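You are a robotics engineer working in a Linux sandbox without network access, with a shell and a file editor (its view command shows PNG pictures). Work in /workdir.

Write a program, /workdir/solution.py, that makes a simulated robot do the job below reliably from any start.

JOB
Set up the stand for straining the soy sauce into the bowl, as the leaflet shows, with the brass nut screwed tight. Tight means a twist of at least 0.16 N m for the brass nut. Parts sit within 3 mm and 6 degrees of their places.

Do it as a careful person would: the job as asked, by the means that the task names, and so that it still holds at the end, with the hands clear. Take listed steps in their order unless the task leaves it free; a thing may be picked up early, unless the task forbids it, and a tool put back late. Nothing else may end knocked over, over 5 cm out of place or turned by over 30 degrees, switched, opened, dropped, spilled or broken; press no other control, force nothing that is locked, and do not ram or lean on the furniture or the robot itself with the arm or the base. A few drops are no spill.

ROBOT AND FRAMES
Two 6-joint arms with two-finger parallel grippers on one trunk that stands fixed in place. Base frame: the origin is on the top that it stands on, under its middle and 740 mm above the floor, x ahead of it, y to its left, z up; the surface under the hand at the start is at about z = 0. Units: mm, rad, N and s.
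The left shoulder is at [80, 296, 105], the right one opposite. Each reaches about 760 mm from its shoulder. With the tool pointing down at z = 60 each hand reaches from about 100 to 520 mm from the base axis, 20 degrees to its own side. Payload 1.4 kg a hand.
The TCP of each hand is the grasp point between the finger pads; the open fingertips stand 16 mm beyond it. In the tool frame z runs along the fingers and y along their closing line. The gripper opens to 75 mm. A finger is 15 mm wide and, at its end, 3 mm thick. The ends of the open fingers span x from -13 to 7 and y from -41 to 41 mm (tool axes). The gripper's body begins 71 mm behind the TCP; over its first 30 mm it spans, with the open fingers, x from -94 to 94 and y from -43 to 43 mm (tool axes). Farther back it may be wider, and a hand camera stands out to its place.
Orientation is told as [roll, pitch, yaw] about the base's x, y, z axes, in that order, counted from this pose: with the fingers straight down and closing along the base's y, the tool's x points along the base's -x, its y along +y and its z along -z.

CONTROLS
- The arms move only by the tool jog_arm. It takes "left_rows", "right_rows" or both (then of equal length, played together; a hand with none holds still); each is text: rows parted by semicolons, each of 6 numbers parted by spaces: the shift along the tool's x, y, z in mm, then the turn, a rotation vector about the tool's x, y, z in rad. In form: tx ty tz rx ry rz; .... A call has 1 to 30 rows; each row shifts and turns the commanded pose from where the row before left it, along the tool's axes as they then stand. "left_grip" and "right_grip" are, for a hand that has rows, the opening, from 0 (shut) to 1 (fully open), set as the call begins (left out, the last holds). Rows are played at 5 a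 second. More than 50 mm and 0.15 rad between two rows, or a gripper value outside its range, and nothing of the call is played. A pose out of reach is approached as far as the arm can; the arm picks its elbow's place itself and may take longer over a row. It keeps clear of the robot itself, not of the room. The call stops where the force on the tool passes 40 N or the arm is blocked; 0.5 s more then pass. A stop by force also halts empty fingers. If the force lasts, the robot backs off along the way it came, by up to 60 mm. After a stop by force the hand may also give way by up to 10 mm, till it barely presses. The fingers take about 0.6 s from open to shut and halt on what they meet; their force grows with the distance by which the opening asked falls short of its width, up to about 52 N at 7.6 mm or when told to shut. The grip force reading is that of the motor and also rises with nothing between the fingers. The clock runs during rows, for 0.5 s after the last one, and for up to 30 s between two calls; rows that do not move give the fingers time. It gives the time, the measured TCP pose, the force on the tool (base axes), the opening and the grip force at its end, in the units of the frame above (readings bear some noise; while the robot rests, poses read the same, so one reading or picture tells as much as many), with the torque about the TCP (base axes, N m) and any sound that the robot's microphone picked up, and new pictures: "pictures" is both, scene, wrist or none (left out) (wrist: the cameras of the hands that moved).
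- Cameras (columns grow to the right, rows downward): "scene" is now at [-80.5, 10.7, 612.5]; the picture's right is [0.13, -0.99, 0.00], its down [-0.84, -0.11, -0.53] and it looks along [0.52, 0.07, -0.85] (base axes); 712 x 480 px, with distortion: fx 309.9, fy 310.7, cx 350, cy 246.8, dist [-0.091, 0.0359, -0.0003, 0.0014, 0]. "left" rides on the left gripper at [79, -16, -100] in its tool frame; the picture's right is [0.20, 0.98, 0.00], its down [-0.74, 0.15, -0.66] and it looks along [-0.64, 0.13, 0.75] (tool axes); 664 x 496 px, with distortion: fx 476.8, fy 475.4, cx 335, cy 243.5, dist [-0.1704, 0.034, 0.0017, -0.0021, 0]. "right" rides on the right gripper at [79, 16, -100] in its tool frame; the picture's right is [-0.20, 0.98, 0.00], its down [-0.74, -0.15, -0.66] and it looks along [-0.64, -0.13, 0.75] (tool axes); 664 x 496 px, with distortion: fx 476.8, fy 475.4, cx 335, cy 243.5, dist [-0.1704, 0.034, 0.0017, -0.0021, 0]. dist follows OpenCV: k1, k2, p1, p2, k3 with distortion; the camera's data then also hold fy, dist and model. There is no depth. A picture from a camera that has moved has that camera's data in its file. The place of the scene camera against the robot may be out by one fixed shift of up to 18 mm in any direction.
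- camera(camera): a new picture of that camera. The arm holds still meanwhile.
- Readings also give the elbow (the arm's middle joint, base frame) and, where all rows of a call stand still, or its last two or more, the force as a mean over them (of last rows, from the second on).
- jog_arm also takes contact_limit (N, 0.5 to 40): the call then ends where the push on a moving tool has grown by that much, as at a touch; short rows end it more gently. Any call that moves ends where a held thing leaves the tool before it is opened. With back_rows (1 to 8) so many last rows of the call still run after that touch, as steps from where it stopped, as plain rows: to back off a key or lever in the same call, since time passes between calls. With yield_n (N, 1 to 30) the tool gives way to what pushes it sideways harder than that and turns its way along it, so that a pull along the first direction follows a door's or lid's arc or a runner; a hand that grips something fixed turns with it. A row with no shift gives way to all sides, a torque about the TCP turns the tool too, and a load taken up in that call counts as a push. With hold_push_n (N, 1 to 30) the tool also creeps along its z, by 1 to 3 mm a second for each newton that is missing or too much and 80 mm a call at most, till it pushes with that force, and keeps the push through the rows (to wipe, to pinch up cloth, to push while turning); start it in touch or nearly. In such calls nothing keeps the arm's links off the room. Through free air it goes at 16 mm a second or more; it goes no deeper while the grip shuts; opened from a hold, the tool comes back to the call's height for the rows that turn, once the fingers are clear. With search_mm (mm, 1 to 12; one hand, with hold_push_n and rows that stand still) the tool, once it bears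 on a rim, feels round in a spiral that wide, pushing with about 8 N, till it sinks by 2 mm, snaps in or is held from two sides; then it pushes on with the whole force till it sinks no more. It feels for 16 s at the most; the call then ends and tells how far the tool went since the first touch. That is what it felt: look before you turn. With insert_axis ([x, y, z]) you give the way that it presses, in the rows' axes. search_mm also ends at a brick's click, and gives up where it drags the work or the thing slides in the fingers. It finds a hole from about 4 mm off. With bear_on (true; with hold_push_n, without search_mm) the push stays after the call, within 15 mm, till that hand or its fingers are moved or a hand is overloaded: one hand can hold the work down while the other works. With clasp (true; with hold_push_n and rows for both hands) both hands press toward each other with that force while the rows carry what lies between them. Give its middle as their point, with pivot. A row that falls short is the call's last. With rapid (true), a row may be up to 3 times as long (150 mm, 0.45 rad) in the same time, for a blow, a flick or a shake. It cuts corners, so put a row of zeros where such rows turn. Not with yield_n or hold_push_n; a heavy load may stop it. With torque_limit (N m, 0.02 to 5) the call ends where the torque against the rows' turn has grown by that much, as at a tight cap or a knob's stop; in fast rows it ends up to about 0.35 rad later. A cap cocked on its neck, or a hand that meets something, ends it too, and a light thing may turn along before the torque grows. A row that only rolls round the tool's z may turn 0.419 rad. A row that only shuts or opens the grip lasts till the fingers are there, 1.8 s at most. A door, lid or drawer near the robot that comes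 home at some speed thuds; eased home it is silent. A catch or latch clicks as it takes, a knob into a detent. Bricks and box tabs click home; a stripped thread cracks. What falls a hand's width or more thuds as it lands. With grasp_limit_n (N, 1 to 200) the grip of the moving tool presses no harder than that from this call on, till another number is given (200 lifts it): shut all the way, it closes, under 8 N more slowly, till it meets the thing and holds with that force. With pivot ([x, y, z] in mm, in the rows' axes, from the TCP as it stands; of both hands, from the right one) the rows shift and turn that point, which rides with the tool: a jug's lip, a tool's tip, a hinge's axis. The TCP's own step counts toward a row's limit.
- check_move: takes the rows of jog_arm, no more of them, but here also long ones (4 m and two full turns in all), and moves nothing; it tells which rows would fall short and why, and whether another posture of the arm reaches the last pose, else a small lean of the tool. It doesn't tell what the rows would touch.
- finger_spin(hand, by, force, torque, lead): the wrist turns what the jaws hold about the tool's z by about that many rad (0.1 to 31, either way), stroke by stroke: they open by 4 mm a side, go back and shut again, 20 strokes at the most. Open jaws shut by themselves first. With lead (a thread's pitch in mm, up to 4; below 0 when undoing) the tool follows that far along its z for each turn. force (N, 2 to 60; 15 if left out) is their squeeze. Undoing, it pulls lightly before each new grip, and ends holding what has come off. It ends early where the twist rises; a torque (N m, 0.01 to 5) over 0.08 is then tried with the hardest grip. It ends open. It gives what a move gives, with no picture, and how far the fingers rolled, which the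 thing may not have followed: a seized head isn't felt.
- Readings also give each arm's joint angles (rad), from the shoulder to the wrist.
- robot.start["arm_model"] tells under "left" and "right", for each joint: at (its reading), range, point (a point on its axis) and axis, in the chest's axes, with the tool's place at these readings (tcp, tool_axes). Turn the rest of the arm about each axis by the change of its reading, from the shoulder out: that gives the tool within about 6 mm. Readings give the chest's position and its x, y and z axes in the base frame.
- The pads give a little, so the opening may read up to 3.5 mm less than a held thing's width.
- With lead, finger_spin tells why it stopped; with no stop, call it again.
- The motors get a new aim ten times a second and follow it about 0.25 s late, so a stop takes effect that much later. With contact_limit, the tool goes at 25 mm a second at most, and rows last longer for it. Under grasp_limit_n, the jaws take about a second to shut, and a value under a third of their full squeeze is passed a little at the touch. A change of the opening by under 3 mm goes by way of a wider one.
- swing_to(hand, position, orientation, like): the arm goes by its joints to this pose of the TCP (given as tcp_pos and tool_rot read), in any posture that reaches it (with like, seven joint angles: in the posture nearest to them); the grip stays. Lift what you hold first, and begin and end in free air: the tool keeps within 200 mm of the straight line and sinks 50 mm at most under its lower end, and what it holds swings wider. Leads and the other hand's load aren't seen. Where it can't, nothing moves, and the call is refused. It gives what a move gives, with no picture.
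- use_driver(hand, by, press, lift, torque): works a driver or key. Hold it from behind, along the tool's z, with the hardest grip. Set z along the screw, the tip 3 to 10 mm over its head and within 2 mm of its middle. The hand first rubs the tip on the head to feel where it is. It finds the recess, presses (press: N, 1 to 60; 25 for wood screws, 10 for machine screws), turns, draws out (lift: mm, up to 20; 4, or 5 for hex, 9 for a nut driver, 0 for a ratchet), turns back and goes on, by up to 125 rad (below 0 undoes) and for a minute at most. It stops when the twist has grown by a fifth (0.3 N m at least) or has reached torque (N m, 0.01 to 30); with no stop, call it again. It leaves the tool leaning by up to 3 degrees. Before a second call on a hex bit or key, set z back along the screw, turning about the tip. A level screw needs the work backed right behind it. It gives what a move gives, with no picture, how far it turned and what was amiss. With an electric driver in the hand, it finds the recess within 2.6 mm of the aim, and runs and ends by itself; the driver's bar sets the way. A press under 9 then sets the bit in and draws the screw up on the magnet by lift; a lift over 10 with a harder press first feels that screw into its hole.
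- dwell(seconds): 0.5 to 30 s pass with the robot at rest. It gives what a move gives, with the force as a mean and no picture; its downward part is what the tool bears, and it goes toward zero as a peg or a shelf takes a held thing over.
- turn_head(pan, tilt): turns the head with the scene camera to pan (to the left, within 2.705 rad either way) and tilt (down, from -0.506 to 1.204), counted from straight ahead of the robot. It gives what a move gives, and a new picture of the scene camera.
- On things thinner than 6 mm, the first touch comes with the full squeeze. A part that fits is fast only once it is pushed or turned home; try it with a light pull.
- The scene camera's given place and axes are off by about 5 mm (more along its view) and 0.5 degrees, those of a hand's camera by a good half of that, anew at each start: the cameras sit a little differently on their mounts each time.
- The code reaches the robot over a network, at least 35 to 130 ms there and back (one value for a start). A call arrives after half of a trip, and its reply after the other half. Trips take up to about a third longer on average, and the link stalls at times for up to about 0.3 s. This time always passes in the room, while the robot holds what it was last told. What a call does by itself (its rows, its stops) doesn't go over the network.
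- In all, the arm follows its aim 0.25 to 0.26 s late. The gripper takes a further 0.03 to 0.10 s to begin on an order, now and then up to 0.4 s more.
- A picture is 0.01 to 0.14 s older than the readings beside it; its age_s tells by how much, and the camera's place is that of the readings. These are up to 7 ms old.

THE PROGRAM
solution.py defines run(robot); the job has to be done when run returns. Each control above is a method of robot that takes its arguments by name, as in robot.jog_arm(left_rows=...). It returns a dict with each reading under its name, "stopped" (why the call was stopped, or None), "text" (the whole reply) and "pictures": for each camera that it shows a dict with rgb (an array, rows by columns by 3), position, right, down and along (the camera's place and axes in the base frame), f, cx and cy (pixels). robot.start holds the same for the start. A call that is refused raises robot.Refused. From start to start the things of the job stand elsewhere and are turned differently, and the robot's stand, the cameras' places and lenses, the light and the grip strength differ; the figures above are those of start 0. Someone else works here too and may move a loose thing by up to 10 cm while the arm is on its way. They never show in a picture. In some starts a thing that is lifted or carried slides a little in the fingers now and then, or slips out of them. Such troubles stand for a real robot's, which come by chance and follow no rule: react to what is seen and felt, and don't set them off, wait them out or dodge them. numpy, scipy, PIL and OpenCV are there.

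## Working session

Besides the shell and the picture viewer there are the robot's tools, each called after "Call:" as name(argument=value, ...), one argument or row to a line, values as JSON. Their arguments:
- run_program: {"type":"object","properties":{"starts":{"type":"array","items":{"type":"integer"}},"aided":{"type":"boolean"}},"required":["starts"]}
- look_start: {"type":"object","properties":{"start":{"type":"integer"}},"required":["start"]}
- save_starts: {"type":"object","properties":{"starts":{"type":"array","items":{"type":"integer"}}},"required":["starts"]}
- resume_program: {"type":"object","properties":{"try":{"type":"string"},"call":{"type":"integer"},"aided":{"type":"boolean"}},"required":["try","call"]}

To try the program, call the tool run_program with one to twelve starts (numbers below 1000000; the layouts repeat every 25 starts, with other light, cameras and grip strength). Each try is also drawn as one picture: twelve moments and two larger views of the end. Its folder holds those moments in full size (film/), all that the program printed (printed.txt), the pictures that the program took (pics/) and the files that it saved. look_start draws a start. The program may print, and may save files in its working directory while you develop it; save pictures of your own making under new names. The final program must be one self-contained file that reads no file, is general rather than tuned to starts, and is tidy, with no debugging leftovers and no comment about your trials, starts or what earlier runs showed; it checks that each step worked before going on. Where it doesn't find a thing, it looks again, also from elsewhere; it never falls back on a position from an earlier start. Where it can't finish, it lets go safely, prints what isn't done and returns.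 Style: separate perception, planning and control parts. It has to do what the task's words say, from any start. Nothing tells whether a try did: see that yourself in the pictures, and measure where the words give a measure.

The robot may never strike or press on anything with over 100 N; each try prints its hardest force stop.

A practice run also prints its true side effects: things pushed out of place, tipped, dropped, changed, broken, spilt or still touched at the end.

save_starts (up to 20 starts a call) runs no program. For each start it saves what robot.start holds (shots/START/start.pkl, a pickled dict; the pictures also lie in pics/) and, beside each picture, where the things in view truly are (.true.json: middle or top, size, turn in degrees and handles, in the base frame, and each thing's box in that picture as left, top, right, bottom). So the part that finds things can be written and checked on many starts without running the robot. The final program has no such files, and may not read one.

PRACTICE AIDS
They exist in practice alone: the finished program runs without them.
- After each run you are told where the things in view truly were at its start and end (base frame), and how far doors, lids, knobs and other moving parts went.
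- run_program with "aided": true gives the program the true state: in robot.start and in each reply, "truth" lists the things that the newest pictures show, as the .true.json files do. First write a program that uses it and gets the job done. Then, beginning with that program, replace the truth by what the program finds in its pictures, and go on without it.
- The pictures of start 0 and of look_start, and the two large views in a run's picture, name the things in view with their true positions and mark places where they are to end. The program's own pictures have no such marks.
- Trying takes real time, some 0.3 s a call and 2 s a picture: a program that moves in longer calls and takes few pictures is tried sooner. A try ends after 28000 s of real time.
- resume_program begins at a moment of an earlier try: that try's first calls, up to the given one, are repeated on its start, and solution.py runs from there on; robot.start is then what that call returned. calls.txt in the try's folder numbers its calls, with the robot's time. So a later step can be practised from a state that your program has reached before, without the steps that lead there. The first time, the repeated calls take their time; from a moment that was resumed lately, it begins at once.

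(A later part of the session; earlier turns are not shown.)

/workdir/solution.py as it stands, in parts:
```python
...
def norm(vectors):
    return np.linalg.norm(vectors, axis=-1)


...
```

Call:
run_program(
  starts=[905,919,1000,1002,1003,1004,1006,1009,1011,1016,1018,1023],
)

```text
start 905: the program ran to its end; ended at 1249 s after 684 calls; force stops 0; side effects: none; picture: runs/044_start905/film.png
truly, at the start (base frame, mm): catch bowl middle [420.0, -35.0, 29.0], turned -90.0 degrees; square post middle [420.0, 459.0, 113.0], turned -84.0 degrees; ring arm middle [343.0, 682.0, 28.0], turned 114.0 degrees; steel funnel middle [363.0, 75.0, 47.0], turned -16.0 degrees; gauze disc middle [294.0, -81.0, 24.0], turned 147.0 degrees; red spacer middle [515.0, 334.0, 10.0], turned 59.0 degrees; ring arm middle [324.0, 529.0, 30.0], turned -84.0 degrees; strainer cup middle [201.0, 124.0, 19.0], turned 164.0 degrees; seed basket middle [174.0, -89.0, 17.0], turned 74.0 degrees; brass nut middle [333.0, 397.0, 13.0], turned -64.0 degrees; teal t-shirt middle [437.0, -235.0, 41.0]; slate base middle [360.0, 270.0, 30.0], turned -90.0 degrees; washing tub middle [445.0, -240.0, 35.0], turned 0.0 degrees; green board middle [326.0, 534.0, 17.0], turned -84.0 degrees; blue board middle [365.0, 20.0, 16.0], turned -90.0 degrees; straining stand leaflet middle [620.0, 80.0, 133.0], turned -90.0 degrees
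truly, at the end (base frame, mm): catch bowl middle [327.0, 270.0, 41.0], turned -56.0 degrees; square post middle [429.0, 270.0, 125.0], turned -90.0 degrees; ring arm middle [367.0, 270.0, 127.0], turned -90.0 degrees; steel funnel middle [326.0, 270.0, 89.0], turned -106.0 degrees; gauze disc middle [325.0, 270.0, 129.0], turned -156.0 degrees; red spacer middle [429.0, 270.0, 160.0], turned 90.0 degrees; ring arm middle [366.0, 270.0, 191.0], turned -90.0 degrees; strainer cup middle [323.0, 241.0, 170.0], turned -91.0 degrees; seed basket middle [323.0, 270.0, 194.0], turned 147.0 degrees; brass nut middle [428.0, 270.0, 223.0], turned 8.0 degrees

start 919: the program ran to its end; ended at 1142 s after 643 calls; force stops 0; side effects: none; picture: runs/044_start919/film.png
truly, at the start (base frame, mm): catch bowl middle [455.0, -533.0, 29.0], turned -7.0 degrees; square post middle [450.0, -65.0, 113.0], turned -90.0 degrees; ring arm middle [408.0, 140.0, 30.0], turned -126.0 degrees; steel funnel middle [242.0, -655.0, 39.0], turned 53.0 degrees; gauze disc middle [360.0, -420.0, 24.0], turned -90.0 degrees; red spacer middle [196.0, -218.0, 10.0], turned 8.0 degrees; ring arm middle [363.0, 15.0, 30.0], turned -90.0 degrees; strainer cup middle [241.0, -394.0, 30.0], turned 108.0 degrees; seed basket middle [355.0, -599.0, 25.0], turned -22.0 degrees; brass nut middle [200.0, -76.0, 9.0], turned -94.0 degrees; blue board middle [365.0, -480.0, 16.0], turned -90.0 degrees; white muslin middle [631.0, 227.0, 17.0]; green board middle [365.0, 20.0, 17.0], turned -90.0 degrees; blue straining cloth middle [591.0, 32.0, 15.0]; teal t-shirt middle [437.0, -735.0, 41.0]; washing tub middle [445.0, -740.0, 35.0], turned 0.0 degrees
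truly, at the end (base frame, mm): catch bowl middle [326.0, -230.0, 41.0], turned 43.0 degrees; square post middle [429.0, -230.0, 125.0], turned -90.0 degrees; ring arm middle [367.0, -230.0, 127.0], turned -90.0 degrees; steel funnel middle [325.0, -230.0, 89.0], turned 0.0 degrees; gauze disc middle [326.0, -230.0, 129.0], turned -49.0 degrees; red spacer middle [428.0, -230.0, 160.0], turned -90.0 degrees; ring arm middle [366.0, -230.0, 191.0], turned -90.0 degrees; strainer cup middle [323.0, -260.0, 170.0], turned -91.0 degrees; seed basket middle [323.0, -231.0, 194.0], turned 34.0 degrees; brass nut middle [428.0, -230.0, 223.0], turned -137.0 degrees

start 1000: the program ran to its end; ended at 1470 s after 794 calls; force stops 0; side effects: none; picture: runs/044_start1000/film.png
truly, at the start (base frame, mm): catch bowl middle [133.0, -111.0, 21.0], turned -105.0 degrees; square post middle [450.0, 235.0, 113.0], turned -90.0 degrees; ring arm middle [359.0, 466.0, 29.0], turned 22.0 degrees; steel funnel middle [465.0, -66.0, 47.0], turned 143.0 degrees; gauze disc middle [451.0, -296.0, 24.0], turned 18.0 degrees; red spacer middle [496.0, 170.0, 10.0], turned -70.0 degrees; ring arm middle [363.0, 315.0, 30.0], turned -90.0 degrees; strainer cup middle [280.0, -116.0, 30.0], turned 90.0 degrees; seed basket middle [240.0, -355.0, 17.0], turned -18.0 degrees; brass nut middle [240.0, 325.0, 17.0], turned 39.0 degrees; teal t-shirt middle [437.0, -435.0, 41.0]; blue board middle [365.0, -180.0, 16.0], turned -90.0 degrees; green board middle [365.0, 320.0, 17.0], turned -90.0 degrees; washing tub middle [445.0, -440.0, 35.0], turned 0.0 degrees; slate base middle [360.0, 70.0, 30.0], turned -90.0 degrees; blue straining cloth middle [591.0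, 332.0, 15.0]
truly, at the end (base frame, mm): catch bowl middle [326.0, 70.0, 41.0], turned -74.0 degrees; ring arm middle [366.0, 70.0, 191.0], turned -90.0 degrees; steel funnel middle [324.0, 70.0, 89.0], turned 140.0 degrees; gauze disc middle [323.0, 70.0, 129.0], turned 85.0 degrees; red spacer middle [429.0, 70.0, 160.0], turned 0.0 degrees; ring arm middle [367.0, 70.0, 127.0], turned -90.0 degrees; strainer cup middle [325.0, 42.0, 170.0], turned -89.0 degrees; seed basket middle [325.0, 71.0, 194.0], turned 93.0 degrees; brass nut middle [428.0, 70.0, 223.0], turned 57.0 degrees
post: the left arm was stopped: stopped in row 10 (left hand): the held thing left the tool; the commanded pose is now the measured one
post: it is not where it was
post: it is not where it was
post: it is not where it was
post: it is not where it was
post: it is not where it was
post: it is not where it was
post: it is not where it was
nut: it has moved too far in the fingers
nut: the left arm was stopped: stopped in row 1 (left hand): the held thing left the tool; the commanded pose is now the measured one

start 1002: the program ran to its end; ended at 1133 s after 631 calls; force stops 0; side effects: none; picture: runs/044_start1002/film.png
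truly, at the start (base frame, mm): catch bowl middle [438.0, -262.0, 29.0], turned 14.0 degrees; square post middle [434.0, 246.0, 113.0], turned -88.0 degrees; ring arm middle [348.0, 432.0, 30.0], turned -82.0 degrees; steel funnel middle [458.0, -57.0, 47.0], turned -14.0 degrees; gauze disc middle [364.0, -84.0, 24.0], turned 24.0 degrees; red spacer middle [228.0, 166.0, 12.0], turned 89.0 degrees; ring arm middle [343.0, 323.0, 30.0], turned -88.0 degrees; strainer cup middle [194.0, -178.0, 22.0], turned -144.0 degrees; seed basket middle [315.0, -288.0, 25.0], turned -55.0 degrees; brass nut middle [206.0, 85.0, 9.0], turned 40.0 degrees; green board middle [346.0, 328.0, 17.0], turned -88.0 degrees; blue board middle [365.0, -180.0, 16.0], turned -90.0 degrees; teal t-shirt middle [437.0, -435.0, 41.0]; washing tub middle [445.0, -440.0, 35.0], turned 0.0 degrees; slate base middle [360.0, 70.0, 30.0], turned -90.0 degrees; straining stand leaflet middle [618.0, -104.0, 133.0], turned -88.0 degrees
truly, at the end (base frame, mm): catch bowl middle [326.0, 70.0, 41.0], turned 74.0 degrees; square post middle [429.0, 70.0, 125.0], turned -90.0 degrees; ring arm middle [367.0, 70.0, 127.0], turned -90.0 degrees; steel funnel middle [325.0, 70.0, 89.0], turned 11.0 degrees; gauze disc middle [324.0, 71.0, 129.0], turned 16.0 degrees; red spacer middle [429.0, 69.0, 160.0], turned -90.0 degrees; ring arm middle [366.0, 69.0, 191.0], turned -90.0 degrees; strainer cup middle [323.0, 40.0, 170.0], turned -90.0 degrees; seed basket middle [323.0, 67.0, 194.0], turned 19.0 degrees; brass nut middle [428.0, 69.0, 223.0], turned 88.0 degrees
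gauze disc: it seems 1.9 mm and 3 degrees off its seat

start 1003: the program ran to its end; ended at 1387 s after 799 calls; force stops 0; side effects: none; picture: runs/044_start1003/film.png
truly, at the start (base frame, mm): catch bowl middle [426.0, -319.0, 29.0], turned 39.0 degrees; square post middle [441.0, 139.0, 113.0], turned -86.0 degrees; ring arm middle [378.0, 360.0, 29.0], turned 103.0 degrees; steel funnel middle [454.0, -182.0, 47.0], turned -175.0 degrees; gauze disc middle [159.0, -139.0, 16.0], turned 32.0 degrees; red spacer middle [215.0, -15.0, 10.0], turned 13.0 degrees; ring arm middle [348.0, 213.0, 30.0], turned -86.0 degrees; strainer cup middle [303.0, -243.0, 30.0], turned -103.0 degrees; brass nut middle [369.0, 101.0, 17.0], turned -119.0 degrees; blue board middle [365.0, -280.0, 16.0], turned -90.0 degrees; green board middle [350.0, 218.0, 17.0], turned -86.0 degrees; straining stand leaflet middle [620.0, -220.0, 133.0], turned -90.0 degrees; blue straining cloth middle [591.0, 232.0, 15.0]; teal t-shirt middle [437.0, -535.0, 41.0]; washing tub middle [445.0, -540.0, 35.0], turned 0.0 degrees; white muslin middle [631.0, 427.0, 17.0]
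truly, at the end (base frame, mm): catch bowl middle [325.0, -31.0, 41.0], turned 83.0 degrees; square post middle [429.0, -29.0, 125.0], turned -90.0 degrees; ring arm middle [367.0, -29.0, 127.0], turned -90.0 degrees; steel funnel middle [326.0, -30.0, 89.0], turned 86.0 degrees; gauze disc middle [326.0, -29.0, 129.0], turned 50.0 degrees; red spacer middle [429.0, -29.0, 160.0], turned -90.0 degrees; ring arm middle [366.0, -29.0, 191.0], turned -90.0 degrees; strainer cup middle [324.0, -57.0, 171.0], turned -90.0 degrees; seed basket middle [324.0, -28.0, 194.0], turned -31.0 degrees; brass nut middle [428.0, -29.0, 223.0], turned -117.0 degrees
nut: it would not go onto its seat

start 1004: the program ran to its end; ended at 1218 s after 640 calls; force stops 0; side effects: none; picture: runs/044_start1004/film.png
truly, at the start (base frame, mm): catch bowl middle [393.0, -350.0, 29.0], turned 90.0 degrees; square post middle [450.0, 135.0, 113.0], turned -90.0 degrees; ring arm middle [318.0, 362.0, 30.0], turned 145.0 degrees; steel funnel middle [186.0, -87.0, 39.0], turned -157.0 degrees; gauze disc middle [191.0, 26.0, 16.0], turned -47.0 degrees; red spacer middle [447.0, 80.0, 15.0], turned -80.0 degrees; ring arm middle [363.0, 215.0, 30.0], turned -90.0 degrees; strainer cup middle [373.0, -208.0, 30.0], turned 179.0 degrees; seed basket middle [162.0, -241.0, 17.0], turned -54.0 degrees; brass nut middle [240.0, 105.0, 17.0], turned -32.0 degrees; blue board middle [374.0, -291.0, 16.0], turned -89.0 degrees; green board middle [365.0, 220.0, 17.0], turned -90.0 degrees; blue straining cloth middle [591.0, 232.0, 15.0]; straining stand leaflet middle [624.0, -217.0, 133.0], turned -89.0 degrees; teal t-shirt middle [437.0, -535.0, 41.0]; washing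 tub middle [445.0, -540.0, 35.0], turned 0.0 degrees
truly, at the end (base frame, mm): catch bowl middle [325.0, -29.0, 41.0], turned 163.0 degrees; square post middle [429.0, -30.0, 125.0], turned -90.0 degrees; ring arm middle [366.0, -30.0, 191.0], turned -90.0 degrees; steel funnel middle [326.0, -31.0, 89.0], turned 64.0 degrees; gauze disc middle [326.0, -31.0, 129.0], turned -76.0 degrees; red spacer middle [429.0, -30.0, 160.0], turned -90.0 degrees; ring arm middle [367.0, -30.0, 127.0], turned -90.0 degrees; strainer cup middle [323.0, -59.0, 170.0], turned -90.0 degrees; seed basket middle [324.0, -30.0, 194.0], turned 36.0 degrees; brass nut middle [428.0, -30.0, 223.0], turned -33.0 degrees

start 1006: the program ran to its end; ended at 1195 s after 700 calls; force stops 0; side effects: none; picture: runs/044_start1006/film.png
truly, at the start (base frame, mm): catch bowl middle [420.0, -435.0, 29.0], turned -90.0 degrees; square post middle [450.0, 35.0, 113.0], turned -90.0 degrees; ring arm middle [295.0, 228.0, 30.0], turned -69.0 degrees; steel funnel middle [140.0, -433.0, 39.0], turned 177.0 degrees; gauze disc middle [324.0, -332.0, 24.0], turned 74.0 degrees; red spacer middle [319.0, 14.0, 18.0], turned 149.0 degrees; ring arm middle [201.0, 45.0, 27.0], turned -34.0 degrees; strainer cup middle [176.0, -247.0, 22.0], turned 71.0 degrees; seed basket middle [316.0, -410.0, 25.0], turned 5.0 degrees; brass nut middle [478.0, 304.0, 9.0], turned -136.0 degrees; blue board middle [365.0, -380.0, 16.0], turned -90.0 degrees; slate base middle [360.0, -130.0, 30.0], turned -90.0 degrees; green board middle [365.0, 120.0, 17.0], turned -90.0 degrees; straining stand leaflet middle [620.0, -320.0, 133.0], turned -90.0 degrees; white muslin middle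 [631.0, 327.0, 17.0]; blue straining cloth middle [591.0, 132.0, 15.0]
truly, at the end (base frame, mm): catch bowl middle [325.0, -131.0, 41.0], turned -42.0 degrees; square post middle [429.0, -130.0, 125.0], turned -90.0 degrees; ring arm middle [367.0, -130.0, 127.0], turned -90.0 degrees; steel funnel middle [326.0, -130.0, 89.0], turned -138.0 degrees; gauze disc middle [326.0, -131.0, 129.0], turned 95.0 degrees; red spacer middle [429.0, -130.0, 160.0], turned 90.0 degrees; ring arm middle [366.0, -130.0, 191.0], turned -90.0 degrees; strainer cup middle [327.0, -158.0, 170.0], turned -86.0 degrees; seed basket middle [324.0, -130.0, 194.0], turned 71.0 degrees; brass nut middle [428.0, -130.0, 223.0], turned 136.0 degrees

start 1009: the program ran to its end; ended at 1170 s after 622 calls; force stops 0; side effects: none; picture: runs/044_start1009/film.png
truly, at the start (base frame, mm): catch bowl middle [437.0, -299.0, 29.0], turned -104.0 degrees; square post middle [450.0, 135.0, 113.0], turned -90.0 degrees; ring arm middle [365.0, 330.0, 30.0], turned -74.0 degrees; steel funnel middle [374.0, -169.0, 47.0], turned -157.0 degrees; gauze disc middle [160.0, -257.0, 16.0], turned -3.0 degrees; red spacer middle [250.0, 138.0, 18.0], turned -93.0 degrees; ring arm middle [363.0, 215.0, 30.0], turned -90.0 degrees; strainer cup middle [206.0, -153.0, 22.0], turned 2.0 degrees; seed basket middle [236.0, -403.0, 25.0], turned 27.0 degrees; brass nut middle [198.0, 92.0, 9.0], turned 79.0 degrees; blue board middle [365.0, -280.0, 16.0], turned -90.0 degrees; green board middle [365.0, 220.0, 17.0], turned -90.0 degrees; blue straining cloth middle [591.0, 232.0, 15.0]; straining stand leaflet middle [622.0, -215.0, 133.0], turned -89.0 degrees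; teal t-shirt middle [437.0, -535.0, 41.0]; washing tub middle [445.0, -540.0, 35.0], turned 0.0 degrees
truly, at the end (base frame, mm): catch bowl middle [323.0, -30.0, 41.0], turned -61.0 degrees; square post middle [429.0, -30.0, 125.0], turned -90.0 degrees; ring arm middle [367.0, -30.0, 127.0], turned -90.0 degrees; steel funnel middle [325.0, -29.0, 89.0], turned 101.0 degrees; gauze disc middle [325.0, -30.0, 129.0], turned -149.0 degrees; red spacer middle [428.0, -30.0, 160.0], turned -180.0 degrees; ring arm middle [366.0, -30.0, 191.0], turned -90.0 degrees; strainer cup middle [325.0, -59.0, 170.0], turned -91.0 degrees; seed basket middle [325.0, -29.0, 194.0], turned 131.0 degrees; brass nut middle [428.0, -30.0, 223.0], turned 63.0 degrees

start 1011: the program ran to its end; ended at 1187 s after 641 calls; force stops 0; side effects: none; picture: runs/044_start1011/film.png
truly, at the start (base frame, mm): catch bowl middle [426.0, -521.0, 29.0], turned 171.0 degrees; square post middle [437.0, -15.0, 113.0], turned -90.0 degrees; ring arm middle [323.0, 265.0, 22.0], turned -125.0 degrees; steel funnel middle [432.0, -328.0, 47.0], turned 14.0 degrees; gauze disc middle [186.0, -222.0, 16.0], turned -135.0 degrees; red spacer middle [525.0, -94.0, 10.0], turned -68.0 degrees; ring arm middle [217.0, 83.0, 30.0], turned -115.0 degrees; strainer cup middle [245.0, -354.0, 34.0], turned -19.0 degrees; seed basket middle [243.0, -558.0, 25.0], turned -114.0 degrees; brass nut middle [179.0, -115.0, 9.0], turned -173.0 degrees; slate base middle [360.0, -180.0, 30.0], turned -90.0 degrees; blue board middle [365.0, -430.0, 16.0], turned -90.0 degrees; straining stand leaflet middle [620.0, -370.0, 133.0], turned -90.0 degrees; white muslin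 middle [631.0, 277.0, 17.0]; green board middle [351.0, 69.0, 17.0], turned -90.0 degrees; blue straining cloth middle [591.0, 82.0, 15.0]
truly, at the end (base frame, mm): catch bowl middle [326.0, -180.0, 41.0], turned -141.0 degrees; square post middle [429.0, -180.0, 125.0], turned -90.0 degrees; ring arm middle [366.0, -180.0, 191.0], turned -90.0 degrees; steel funnel middle [326.0, -180.0, 89.0], turned -81.0 degrees; gauze disc middle [326.0, -181.0, 129.0], turned 169.0 degrees; red spacer middle [429.0, -180.0, 160.0], turned -90.0 degrees; ring arm middle [367.0, -180.0, 127.0], turned -90.0 degrees; strainer cup middle [323.0, -209.0, 170.0], turned -91.0 degrees; seed basket middle [324.0, -180.0, 194.0], turned -39.0 degrees; brass nut middle [428.0, -180.0, 223.0], turned 170.0 degrees

start 1016: the program ran to its end; ended at 1177 s after 651 calls; force stops 0; side effects: none; picture: runs/044_start1016/film.png
truly, at the start (base frame, mm): catch bowl middle [354.0, -318.0, 29.0], turned 116.0 degrees; square post middle [400.0, 185.0, 113.0], turned -90.0 degrees; ring arm middle [313.0, 355.0, 30.0], turned -90.0 degrees; steel funnel middle [415.0, -170.0, 47.0], turned 17.0 degrees; gauze disc middle [297.0, -109.0, 24.0], turned 163.0 degrees; red spacer middle [190.0, 226.0, 18.0], turned 139.0 degrees; ring arm middle [313.0, 265.0, 30.0], turned -90.0 degrees; strainer cup middle [125.0, -106.0, 22.0], turned 139.0 degrees; seed basket middle [221.0, -230.0, 25.0], turned -19.0 degrees; brass nut middle [274.0, 146.0, 17.0], turned -43.0 degrees; green board middle [315.0, 270.0, 17.0], turned -90.0 degrees; blue board middle [315.0, -230.0, 16.0], turned -90.0 degrees; blue straining cloth middle [541.0, 282.0, 15.0];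 teal t-shirt middle [387.0, -485.0, 41.0]; straining stand leaflet middle [570.0, -154.0, 133.0], turned -89.0 degrees; washing tub middle [395.0, -490.0, 35.0], turned 0.0 degrees
truly, at the end (base frame, mm): catch bowl middle [276.0, 19.0, 41.0], turned 179.0 degrees; square post middle [379.0, 20.0, 125.0], turned -90.0 degrees; ring arm middle [316.0, 20.0, 191.0], turned -90.0 degrees; steel funnel middle [276.0, 19.0, 89.0], turned 48.0 degrees; gauze disc middle [276.0, 19.0, 129.0], turned 172.0 degrees; red spacer middle [379.0, 20.0, 160.0], turned 180.0 degrees; ring arm middle [317.0, 20.0, 127.0], turned -90.0 degrees; strainer cup middle [274.0, -8.0, 170.0], turned -90.0 degrees; seed basket middle [274.0, 20.0, 194.0], turned -16.0 degrees; brass nut middle [378.0, 20.0, 223.0], turned -3.0 degrees; green board middle [315.0, 270.0, 17.0], turned -90.0 degrees

start 1018: the program ran to its end; ended at 1378 s after 724 calls; force stops 0; side effects: none; picture: runs/044_start1018/film.png
truly, at the start (base frame, mm): catch bowl middle [435.0, -351.0, 29.0], turned 77.0 degrees; square post middle [450.0, 135.0, 113.0], turned -90.0 degrees; ring arm middle [310.0, 394.0, 27.0], turned -164.0 degrees; steel funnel middle [446.0, -160.0, 47.0], turned -144.0 degrees; gauze disc middle [319.0, -187.0, 24.0], turned 173.0 degrees; red spacer middle [204.0, 90.0, 10.0], turned 19.0 degrees; ring arm middle [304.0, 186.0, 30.0], turned -13.0 degrees; seed basket middle [255.0, -299.0, 25.0], turned 105.0 degrees; brass nut middle [182.0, -209.0, 9.0], turned 152.0 degrees; blue board middle [365.0, -280.0, 16.0], turned -90.0 degrees; green board middle [365.0, 220.0, 17.0], turned -90.0 degrees; straining stand leaflet middle [620.0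, -220.0, 133.0], turned -90.0 degrees; blue straining cloth middle [591.0, 232.0, 15.0]; teal t-shirt middle [437.0, -535.0, 41.0]; washing tub middle [445.0, -540.0, 35.0], turned 0.0 degrees; slate base middle [360.0, -30.0, 30.0], turned -90.0 degrees
truly, at the end (base frame, mm): catch bowl middle [325.0, -31.0, 41.0], turned 121.0 degrees; square post middle [429.0, -30.0, 125.0], turned -90.0 degrees; ring arm middle [367.0, -30.0, 127.0], turned -90.0 degrees; steel funnel middle [326.0, -31.0, 89.0], turned -98.0 degrees; gauze disc middle [326.0, -31.0, 129.0], turned -152.0 degrees; red spacer middle [429.0, -30.0, 160.0], turned -90.0 degrees; ring arm middle [366.0, -30.0, 191.0], turned -90.0 degrees; strainer cup middle [324.0, -60.0, 170.0], turned -89.0 degrees; seed basket middle [323.0, -31.0, 194.0], turned -178.0 degrees; brass nut middle [428.0, -30.0, 223.0], turned -158.0 degrees
gauze disc: it seems 1.8 mm and 4 degrees off its seat

start 1023: the program ran to its end; ended at 1164 s after 629 calls; force stops 0; side effects: none; picture: runs/044_start1023/film.png
truly, at the start (base frame, mm): catch bowl middle [420.0, -335.0, 29.0], turned -90.0 degrees; square post middle [450.0, 135.0, 113.0], turned -90.0 degrees; ring arm middle [302.0, 417.0, 26.0], turned -153.0 degrees; steel funnel middle [446.0, -178.0, 47.0], turned -175.0 degrees; gauze disc middle [213.0, -396.0, 20.0], turned -18.0 degrees; red spacer middle [334.0, 84.0, 16.0], turned -140.0 degrees; ring arm middle [363.0, 215.0, 30.0], turned -90.0 degrees; strainer cup middle [157.0, -97.0, 22.0], turned 163.0 degrees; seed basket middle [239.0, -204.0, 25.0], turned 124.0 degrees; brass nut middle [533.0, 380.0, 9.0], turned 139.0 degrees; blue board middle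 [365.0, -280.0, 16.0], turned -90.0 degrees; green board middle [365.0, 220.0, 17.0], turned -90.0 degrees; blue straining cloth middle [591.0, 232.0, 15.0]; straining stand leaflet middle [620.0, -220.0, 133.0], turned -90.0 degrees; teal t-shirt middle [437.0, -535.0, 41.0]; washing tub middle [445.0, -540.0, 35.0], turned 0.0 degrees
truly, at the end (base frame, mm): catch bowl middle [326.0, -30.0, 41.0], turned -32.0 degrees; square post middle [429.0, -30.0, 125.0], turned -90.0 degrees; ring arm middle [367.0, -30.0, 127.0], turned -90.0 degrees; steel funnel middle [326.0, -30.0, 89.0], turned 84.0 degrees; gauze disc middle [326.0, -30.0, 129.0], turned 127.0 degrees; red spacer middle [429.0, -30.0, 160.0], turned 180.0 degrees; ring arm middle [366.0, -30.0, 191.0], turned -90.0 degrees; strainer cup middle [324.0, -60.0, 170.0], turned -90.0 degrees; seed basket middle [324.0, -31.0, 194.0], turned 154.0 degrees; brass nut middle [428.0, -30.0, 223.0], turned 106.0 degrees
```

```bash
cd /workdir; cmp solution.py dev/final_044.py && echo "solution = 044"; cmp solution.py runs/044_start1023/solution.py && echo "same as run"; grep -n -i -E "open\(|pickle|truth|debug|TODO|start [0-9]|trial" solution.py | head; awk 'length>125{print FILENAME":"NR": "length}' solution.py
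python3 - <<'E'
import numpy as np
# end positions as reported, against the seated places (offsets from the base's middle)
seat=dict(bowl=(-35,0,41),funnel=(-35,0,89),disc=(-35,0,129),cup=(-35,-29,170),basket=(-35,0,194),nut=(68,0,223))
R={905:((360,270),[(327,270,41),(326,270,89),(325,270,129),(323,241,170),(323,270,194),(428,270,223)]),
919:((360,-230),[(326,-230,41),(325,-230,89),(326,-230,129),(323,-260,170),(323,-231,194),(428,-230,223)]),
1000:((360,70),[(326,70,41),(324,70,89),(323,70,129),(325,42,170),(325,71,194),(428,70,223)]),
1002:((360,70),[(326,70,41),(325,70,89),(324,71,129),(323,40,170),(323,67,194),(428,69,223)]),
1003:((360,-30),[(325,-31,41),(326,-30,89),(326,-29,129),(324,-57,171),(324,-28,194),(428,-29,223)]),
1004:((360,-30),[(325,-29,41),(326,-31,89),(326,-31,129),(323,-59,170),(324,-30,194),(428,-30,223)]),
1006:((360,-130),[(325,-131,41),(326,-130,89),(326,-131,129),(327,-158,170),(324,-130,194),(428,-130,223)]),
1009:((360,-30),[(323,-30,41),(325,-29,89),(325,-30,129),(325,-59,170),(325,-29,194),(428,-30,223)]),
1011:((360,-180),[(326,-180,41),(326,-180,89),(326,-181,129),(323,-209,170),(324,-180,194),(428,-180,223)]),
1016:((310,20),[(276,19,41),(276,19,89),(276,19,129),(274,-8,170),(274,20,194),(378,20,223)]),
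1018:((360,-30),[(325,-31,41),(326,-31,89),(326,-31,129),(324,-60,170),(323,-31,194),(428,-30,223)]),
1023:((360,-30),[(326,-30,41),(326,-30,89),(326,-30,129),(324,-60,170),(324,-31,194),(428,-30,223)])}
for s,(b,ps) in R.items():
    print(s,{k:round(float(np.linalg.norm(np.array(p)-np.array(o)-(*b,0))),1) for (k,o),p in zip(seat.items(),ps)})
E
```

```text
solution = 044
same as run
1143:    def is_open(self, spots, skip=()):
1358:    marks = np.max(marks, 0) * (world.is_open(TABLE_GRID, skip) & (world.table_depth > 0) if kind.width else 1)
1810:    free = (world.is_open(TABLE_GRID, [part]) & (world.table_depth > 20)).reshape(TABLE_SHAPE) & (heights < BASE_HEIGHT)
2876:    def reopen(self, left):
2903:            left[:0] = assembler.reopen(left)
solution.py:2251: 126
905 {'bowl': 2.0, 'funnel': 1.0, 'disc': 0.0, 'cup': 2.0, 'basket': 2.0, 'nut': 0.0}
919 {'bowl': 1.0, 'funnel': 0.0, 'disc': 1.0, 'cup': 2.2, 'basket': 2.2, 'nut': 0.0}
1000 {'bowl': 1.0, 'funnel': 1.0, 'disc': 2.0, 'cup': 1.0, 'basket': 1.0, 'nut': 0.0}
1002 {'bowl': 1.0, 'funnel': 0.0, 'disc': 1.4, 'cup': 2.2, 'basket': 3.6, 'nut': 1.0}
1003 {'bowl': 1.0, 'funnel': 1.0, 'disc': 1.4, 'cup': 2.4, 'basket': 2.2, 'nut': 1.0}
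1004 {'bowl': 1.0, 'funnel': 1.4, 'disc': 1.4, 'cup': 2.0, 'basket': 1.0, 'nut': 0.0}
1006 {'bowl': 1.0, 'funnel': 1.0, 'disc': 1.4, 'cup': 2.2, 'basket': 1.0, 'nut': 0.0}
1009 {'bowl': 2.0, 'funnel': 1.0, 'disc': 0.0, 'cup': 0.0, 'basket': 1.0, 'nut': 0.0}
1011 {'bowl': 1.0, 'funnel': 1.0, 'disc': 1.4, 'cup': 2.0, 'basket': 1.0, 'nut': 0.0}
1016 {'bowl': 1.4, 'funnel': 1.4, 'disc': 1.4, 'cup': 1.4, 'basket': 1.0, 'nut': 0.0}
1018 {'bowl': 1.0, 'funnel': 1.4, 'disc': 1.4, 'cup': 1.4, 'basket': 2.2, 'nut': 0.0}
1023 {'bowl': 1.0, 'funnel': 1.0, 'disc': 1.0, 'cup': 1.4, 'basket': 1.4, 'nut': 0.0}
```

View /workdir/runs/044_start1000/film.png

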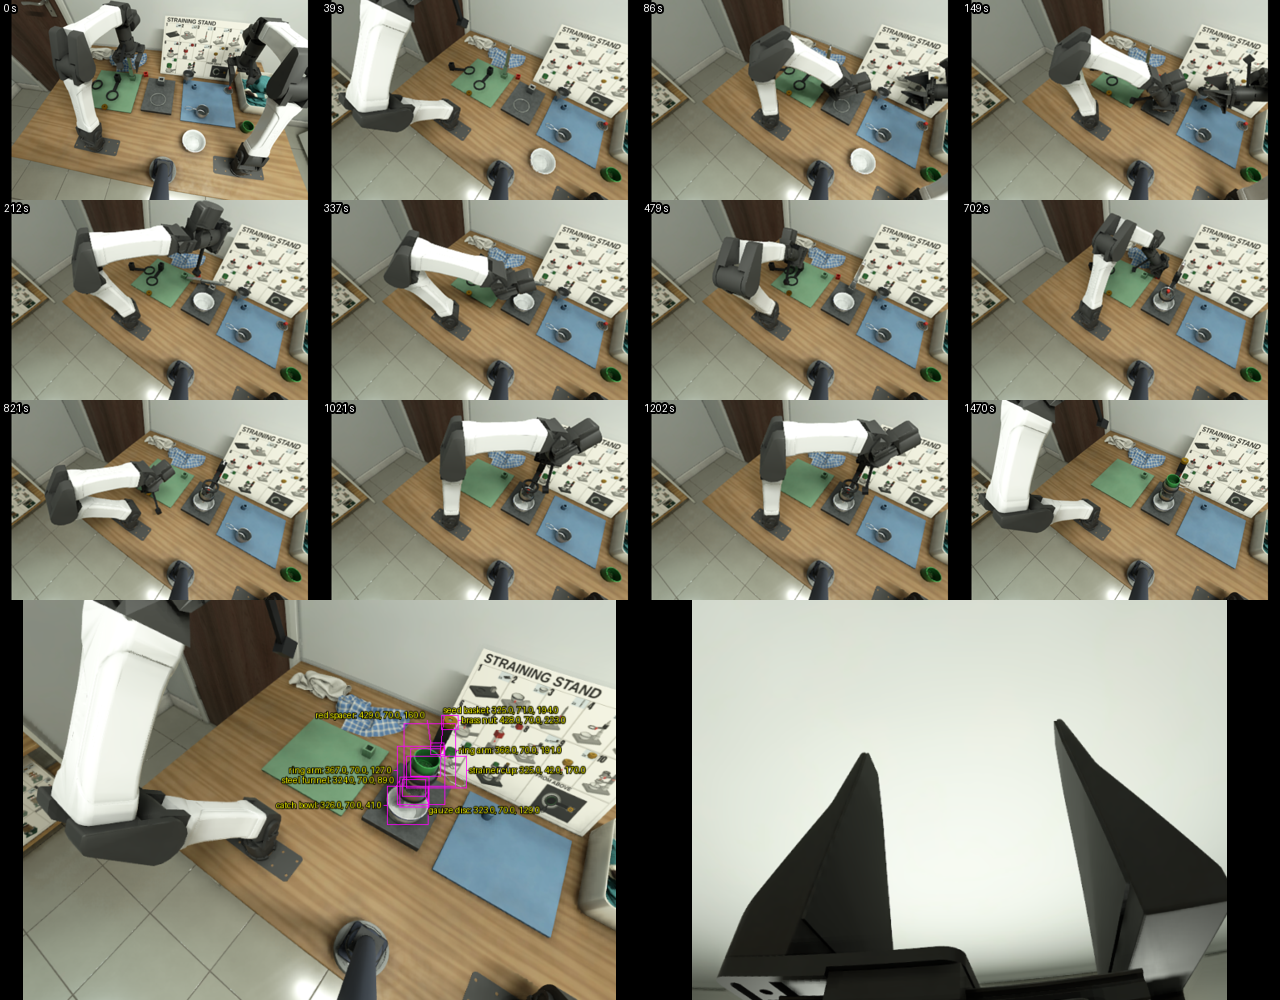

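View /workdir/runs/044_start1002/film.png

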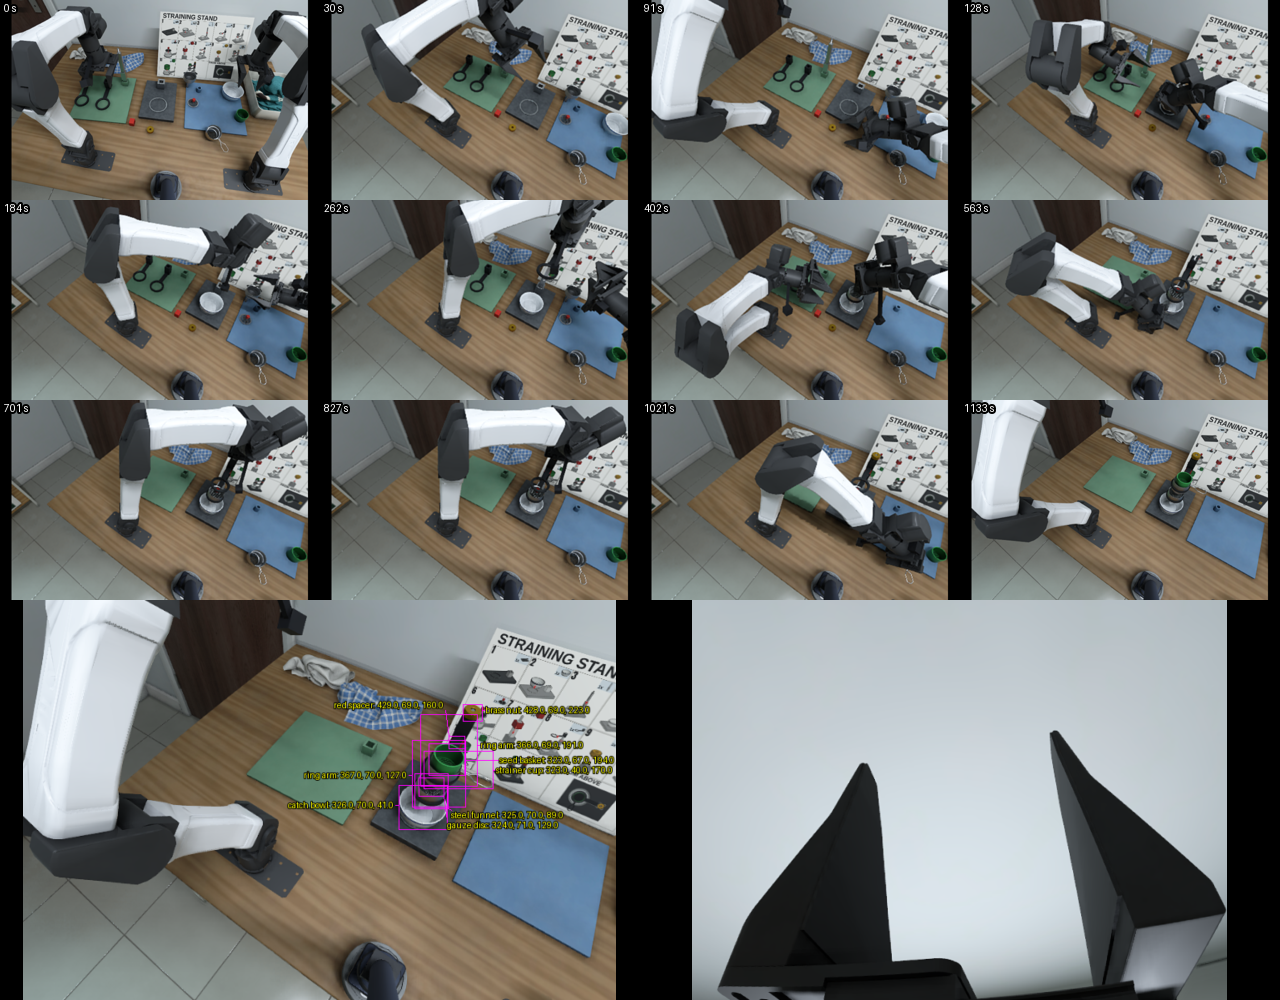

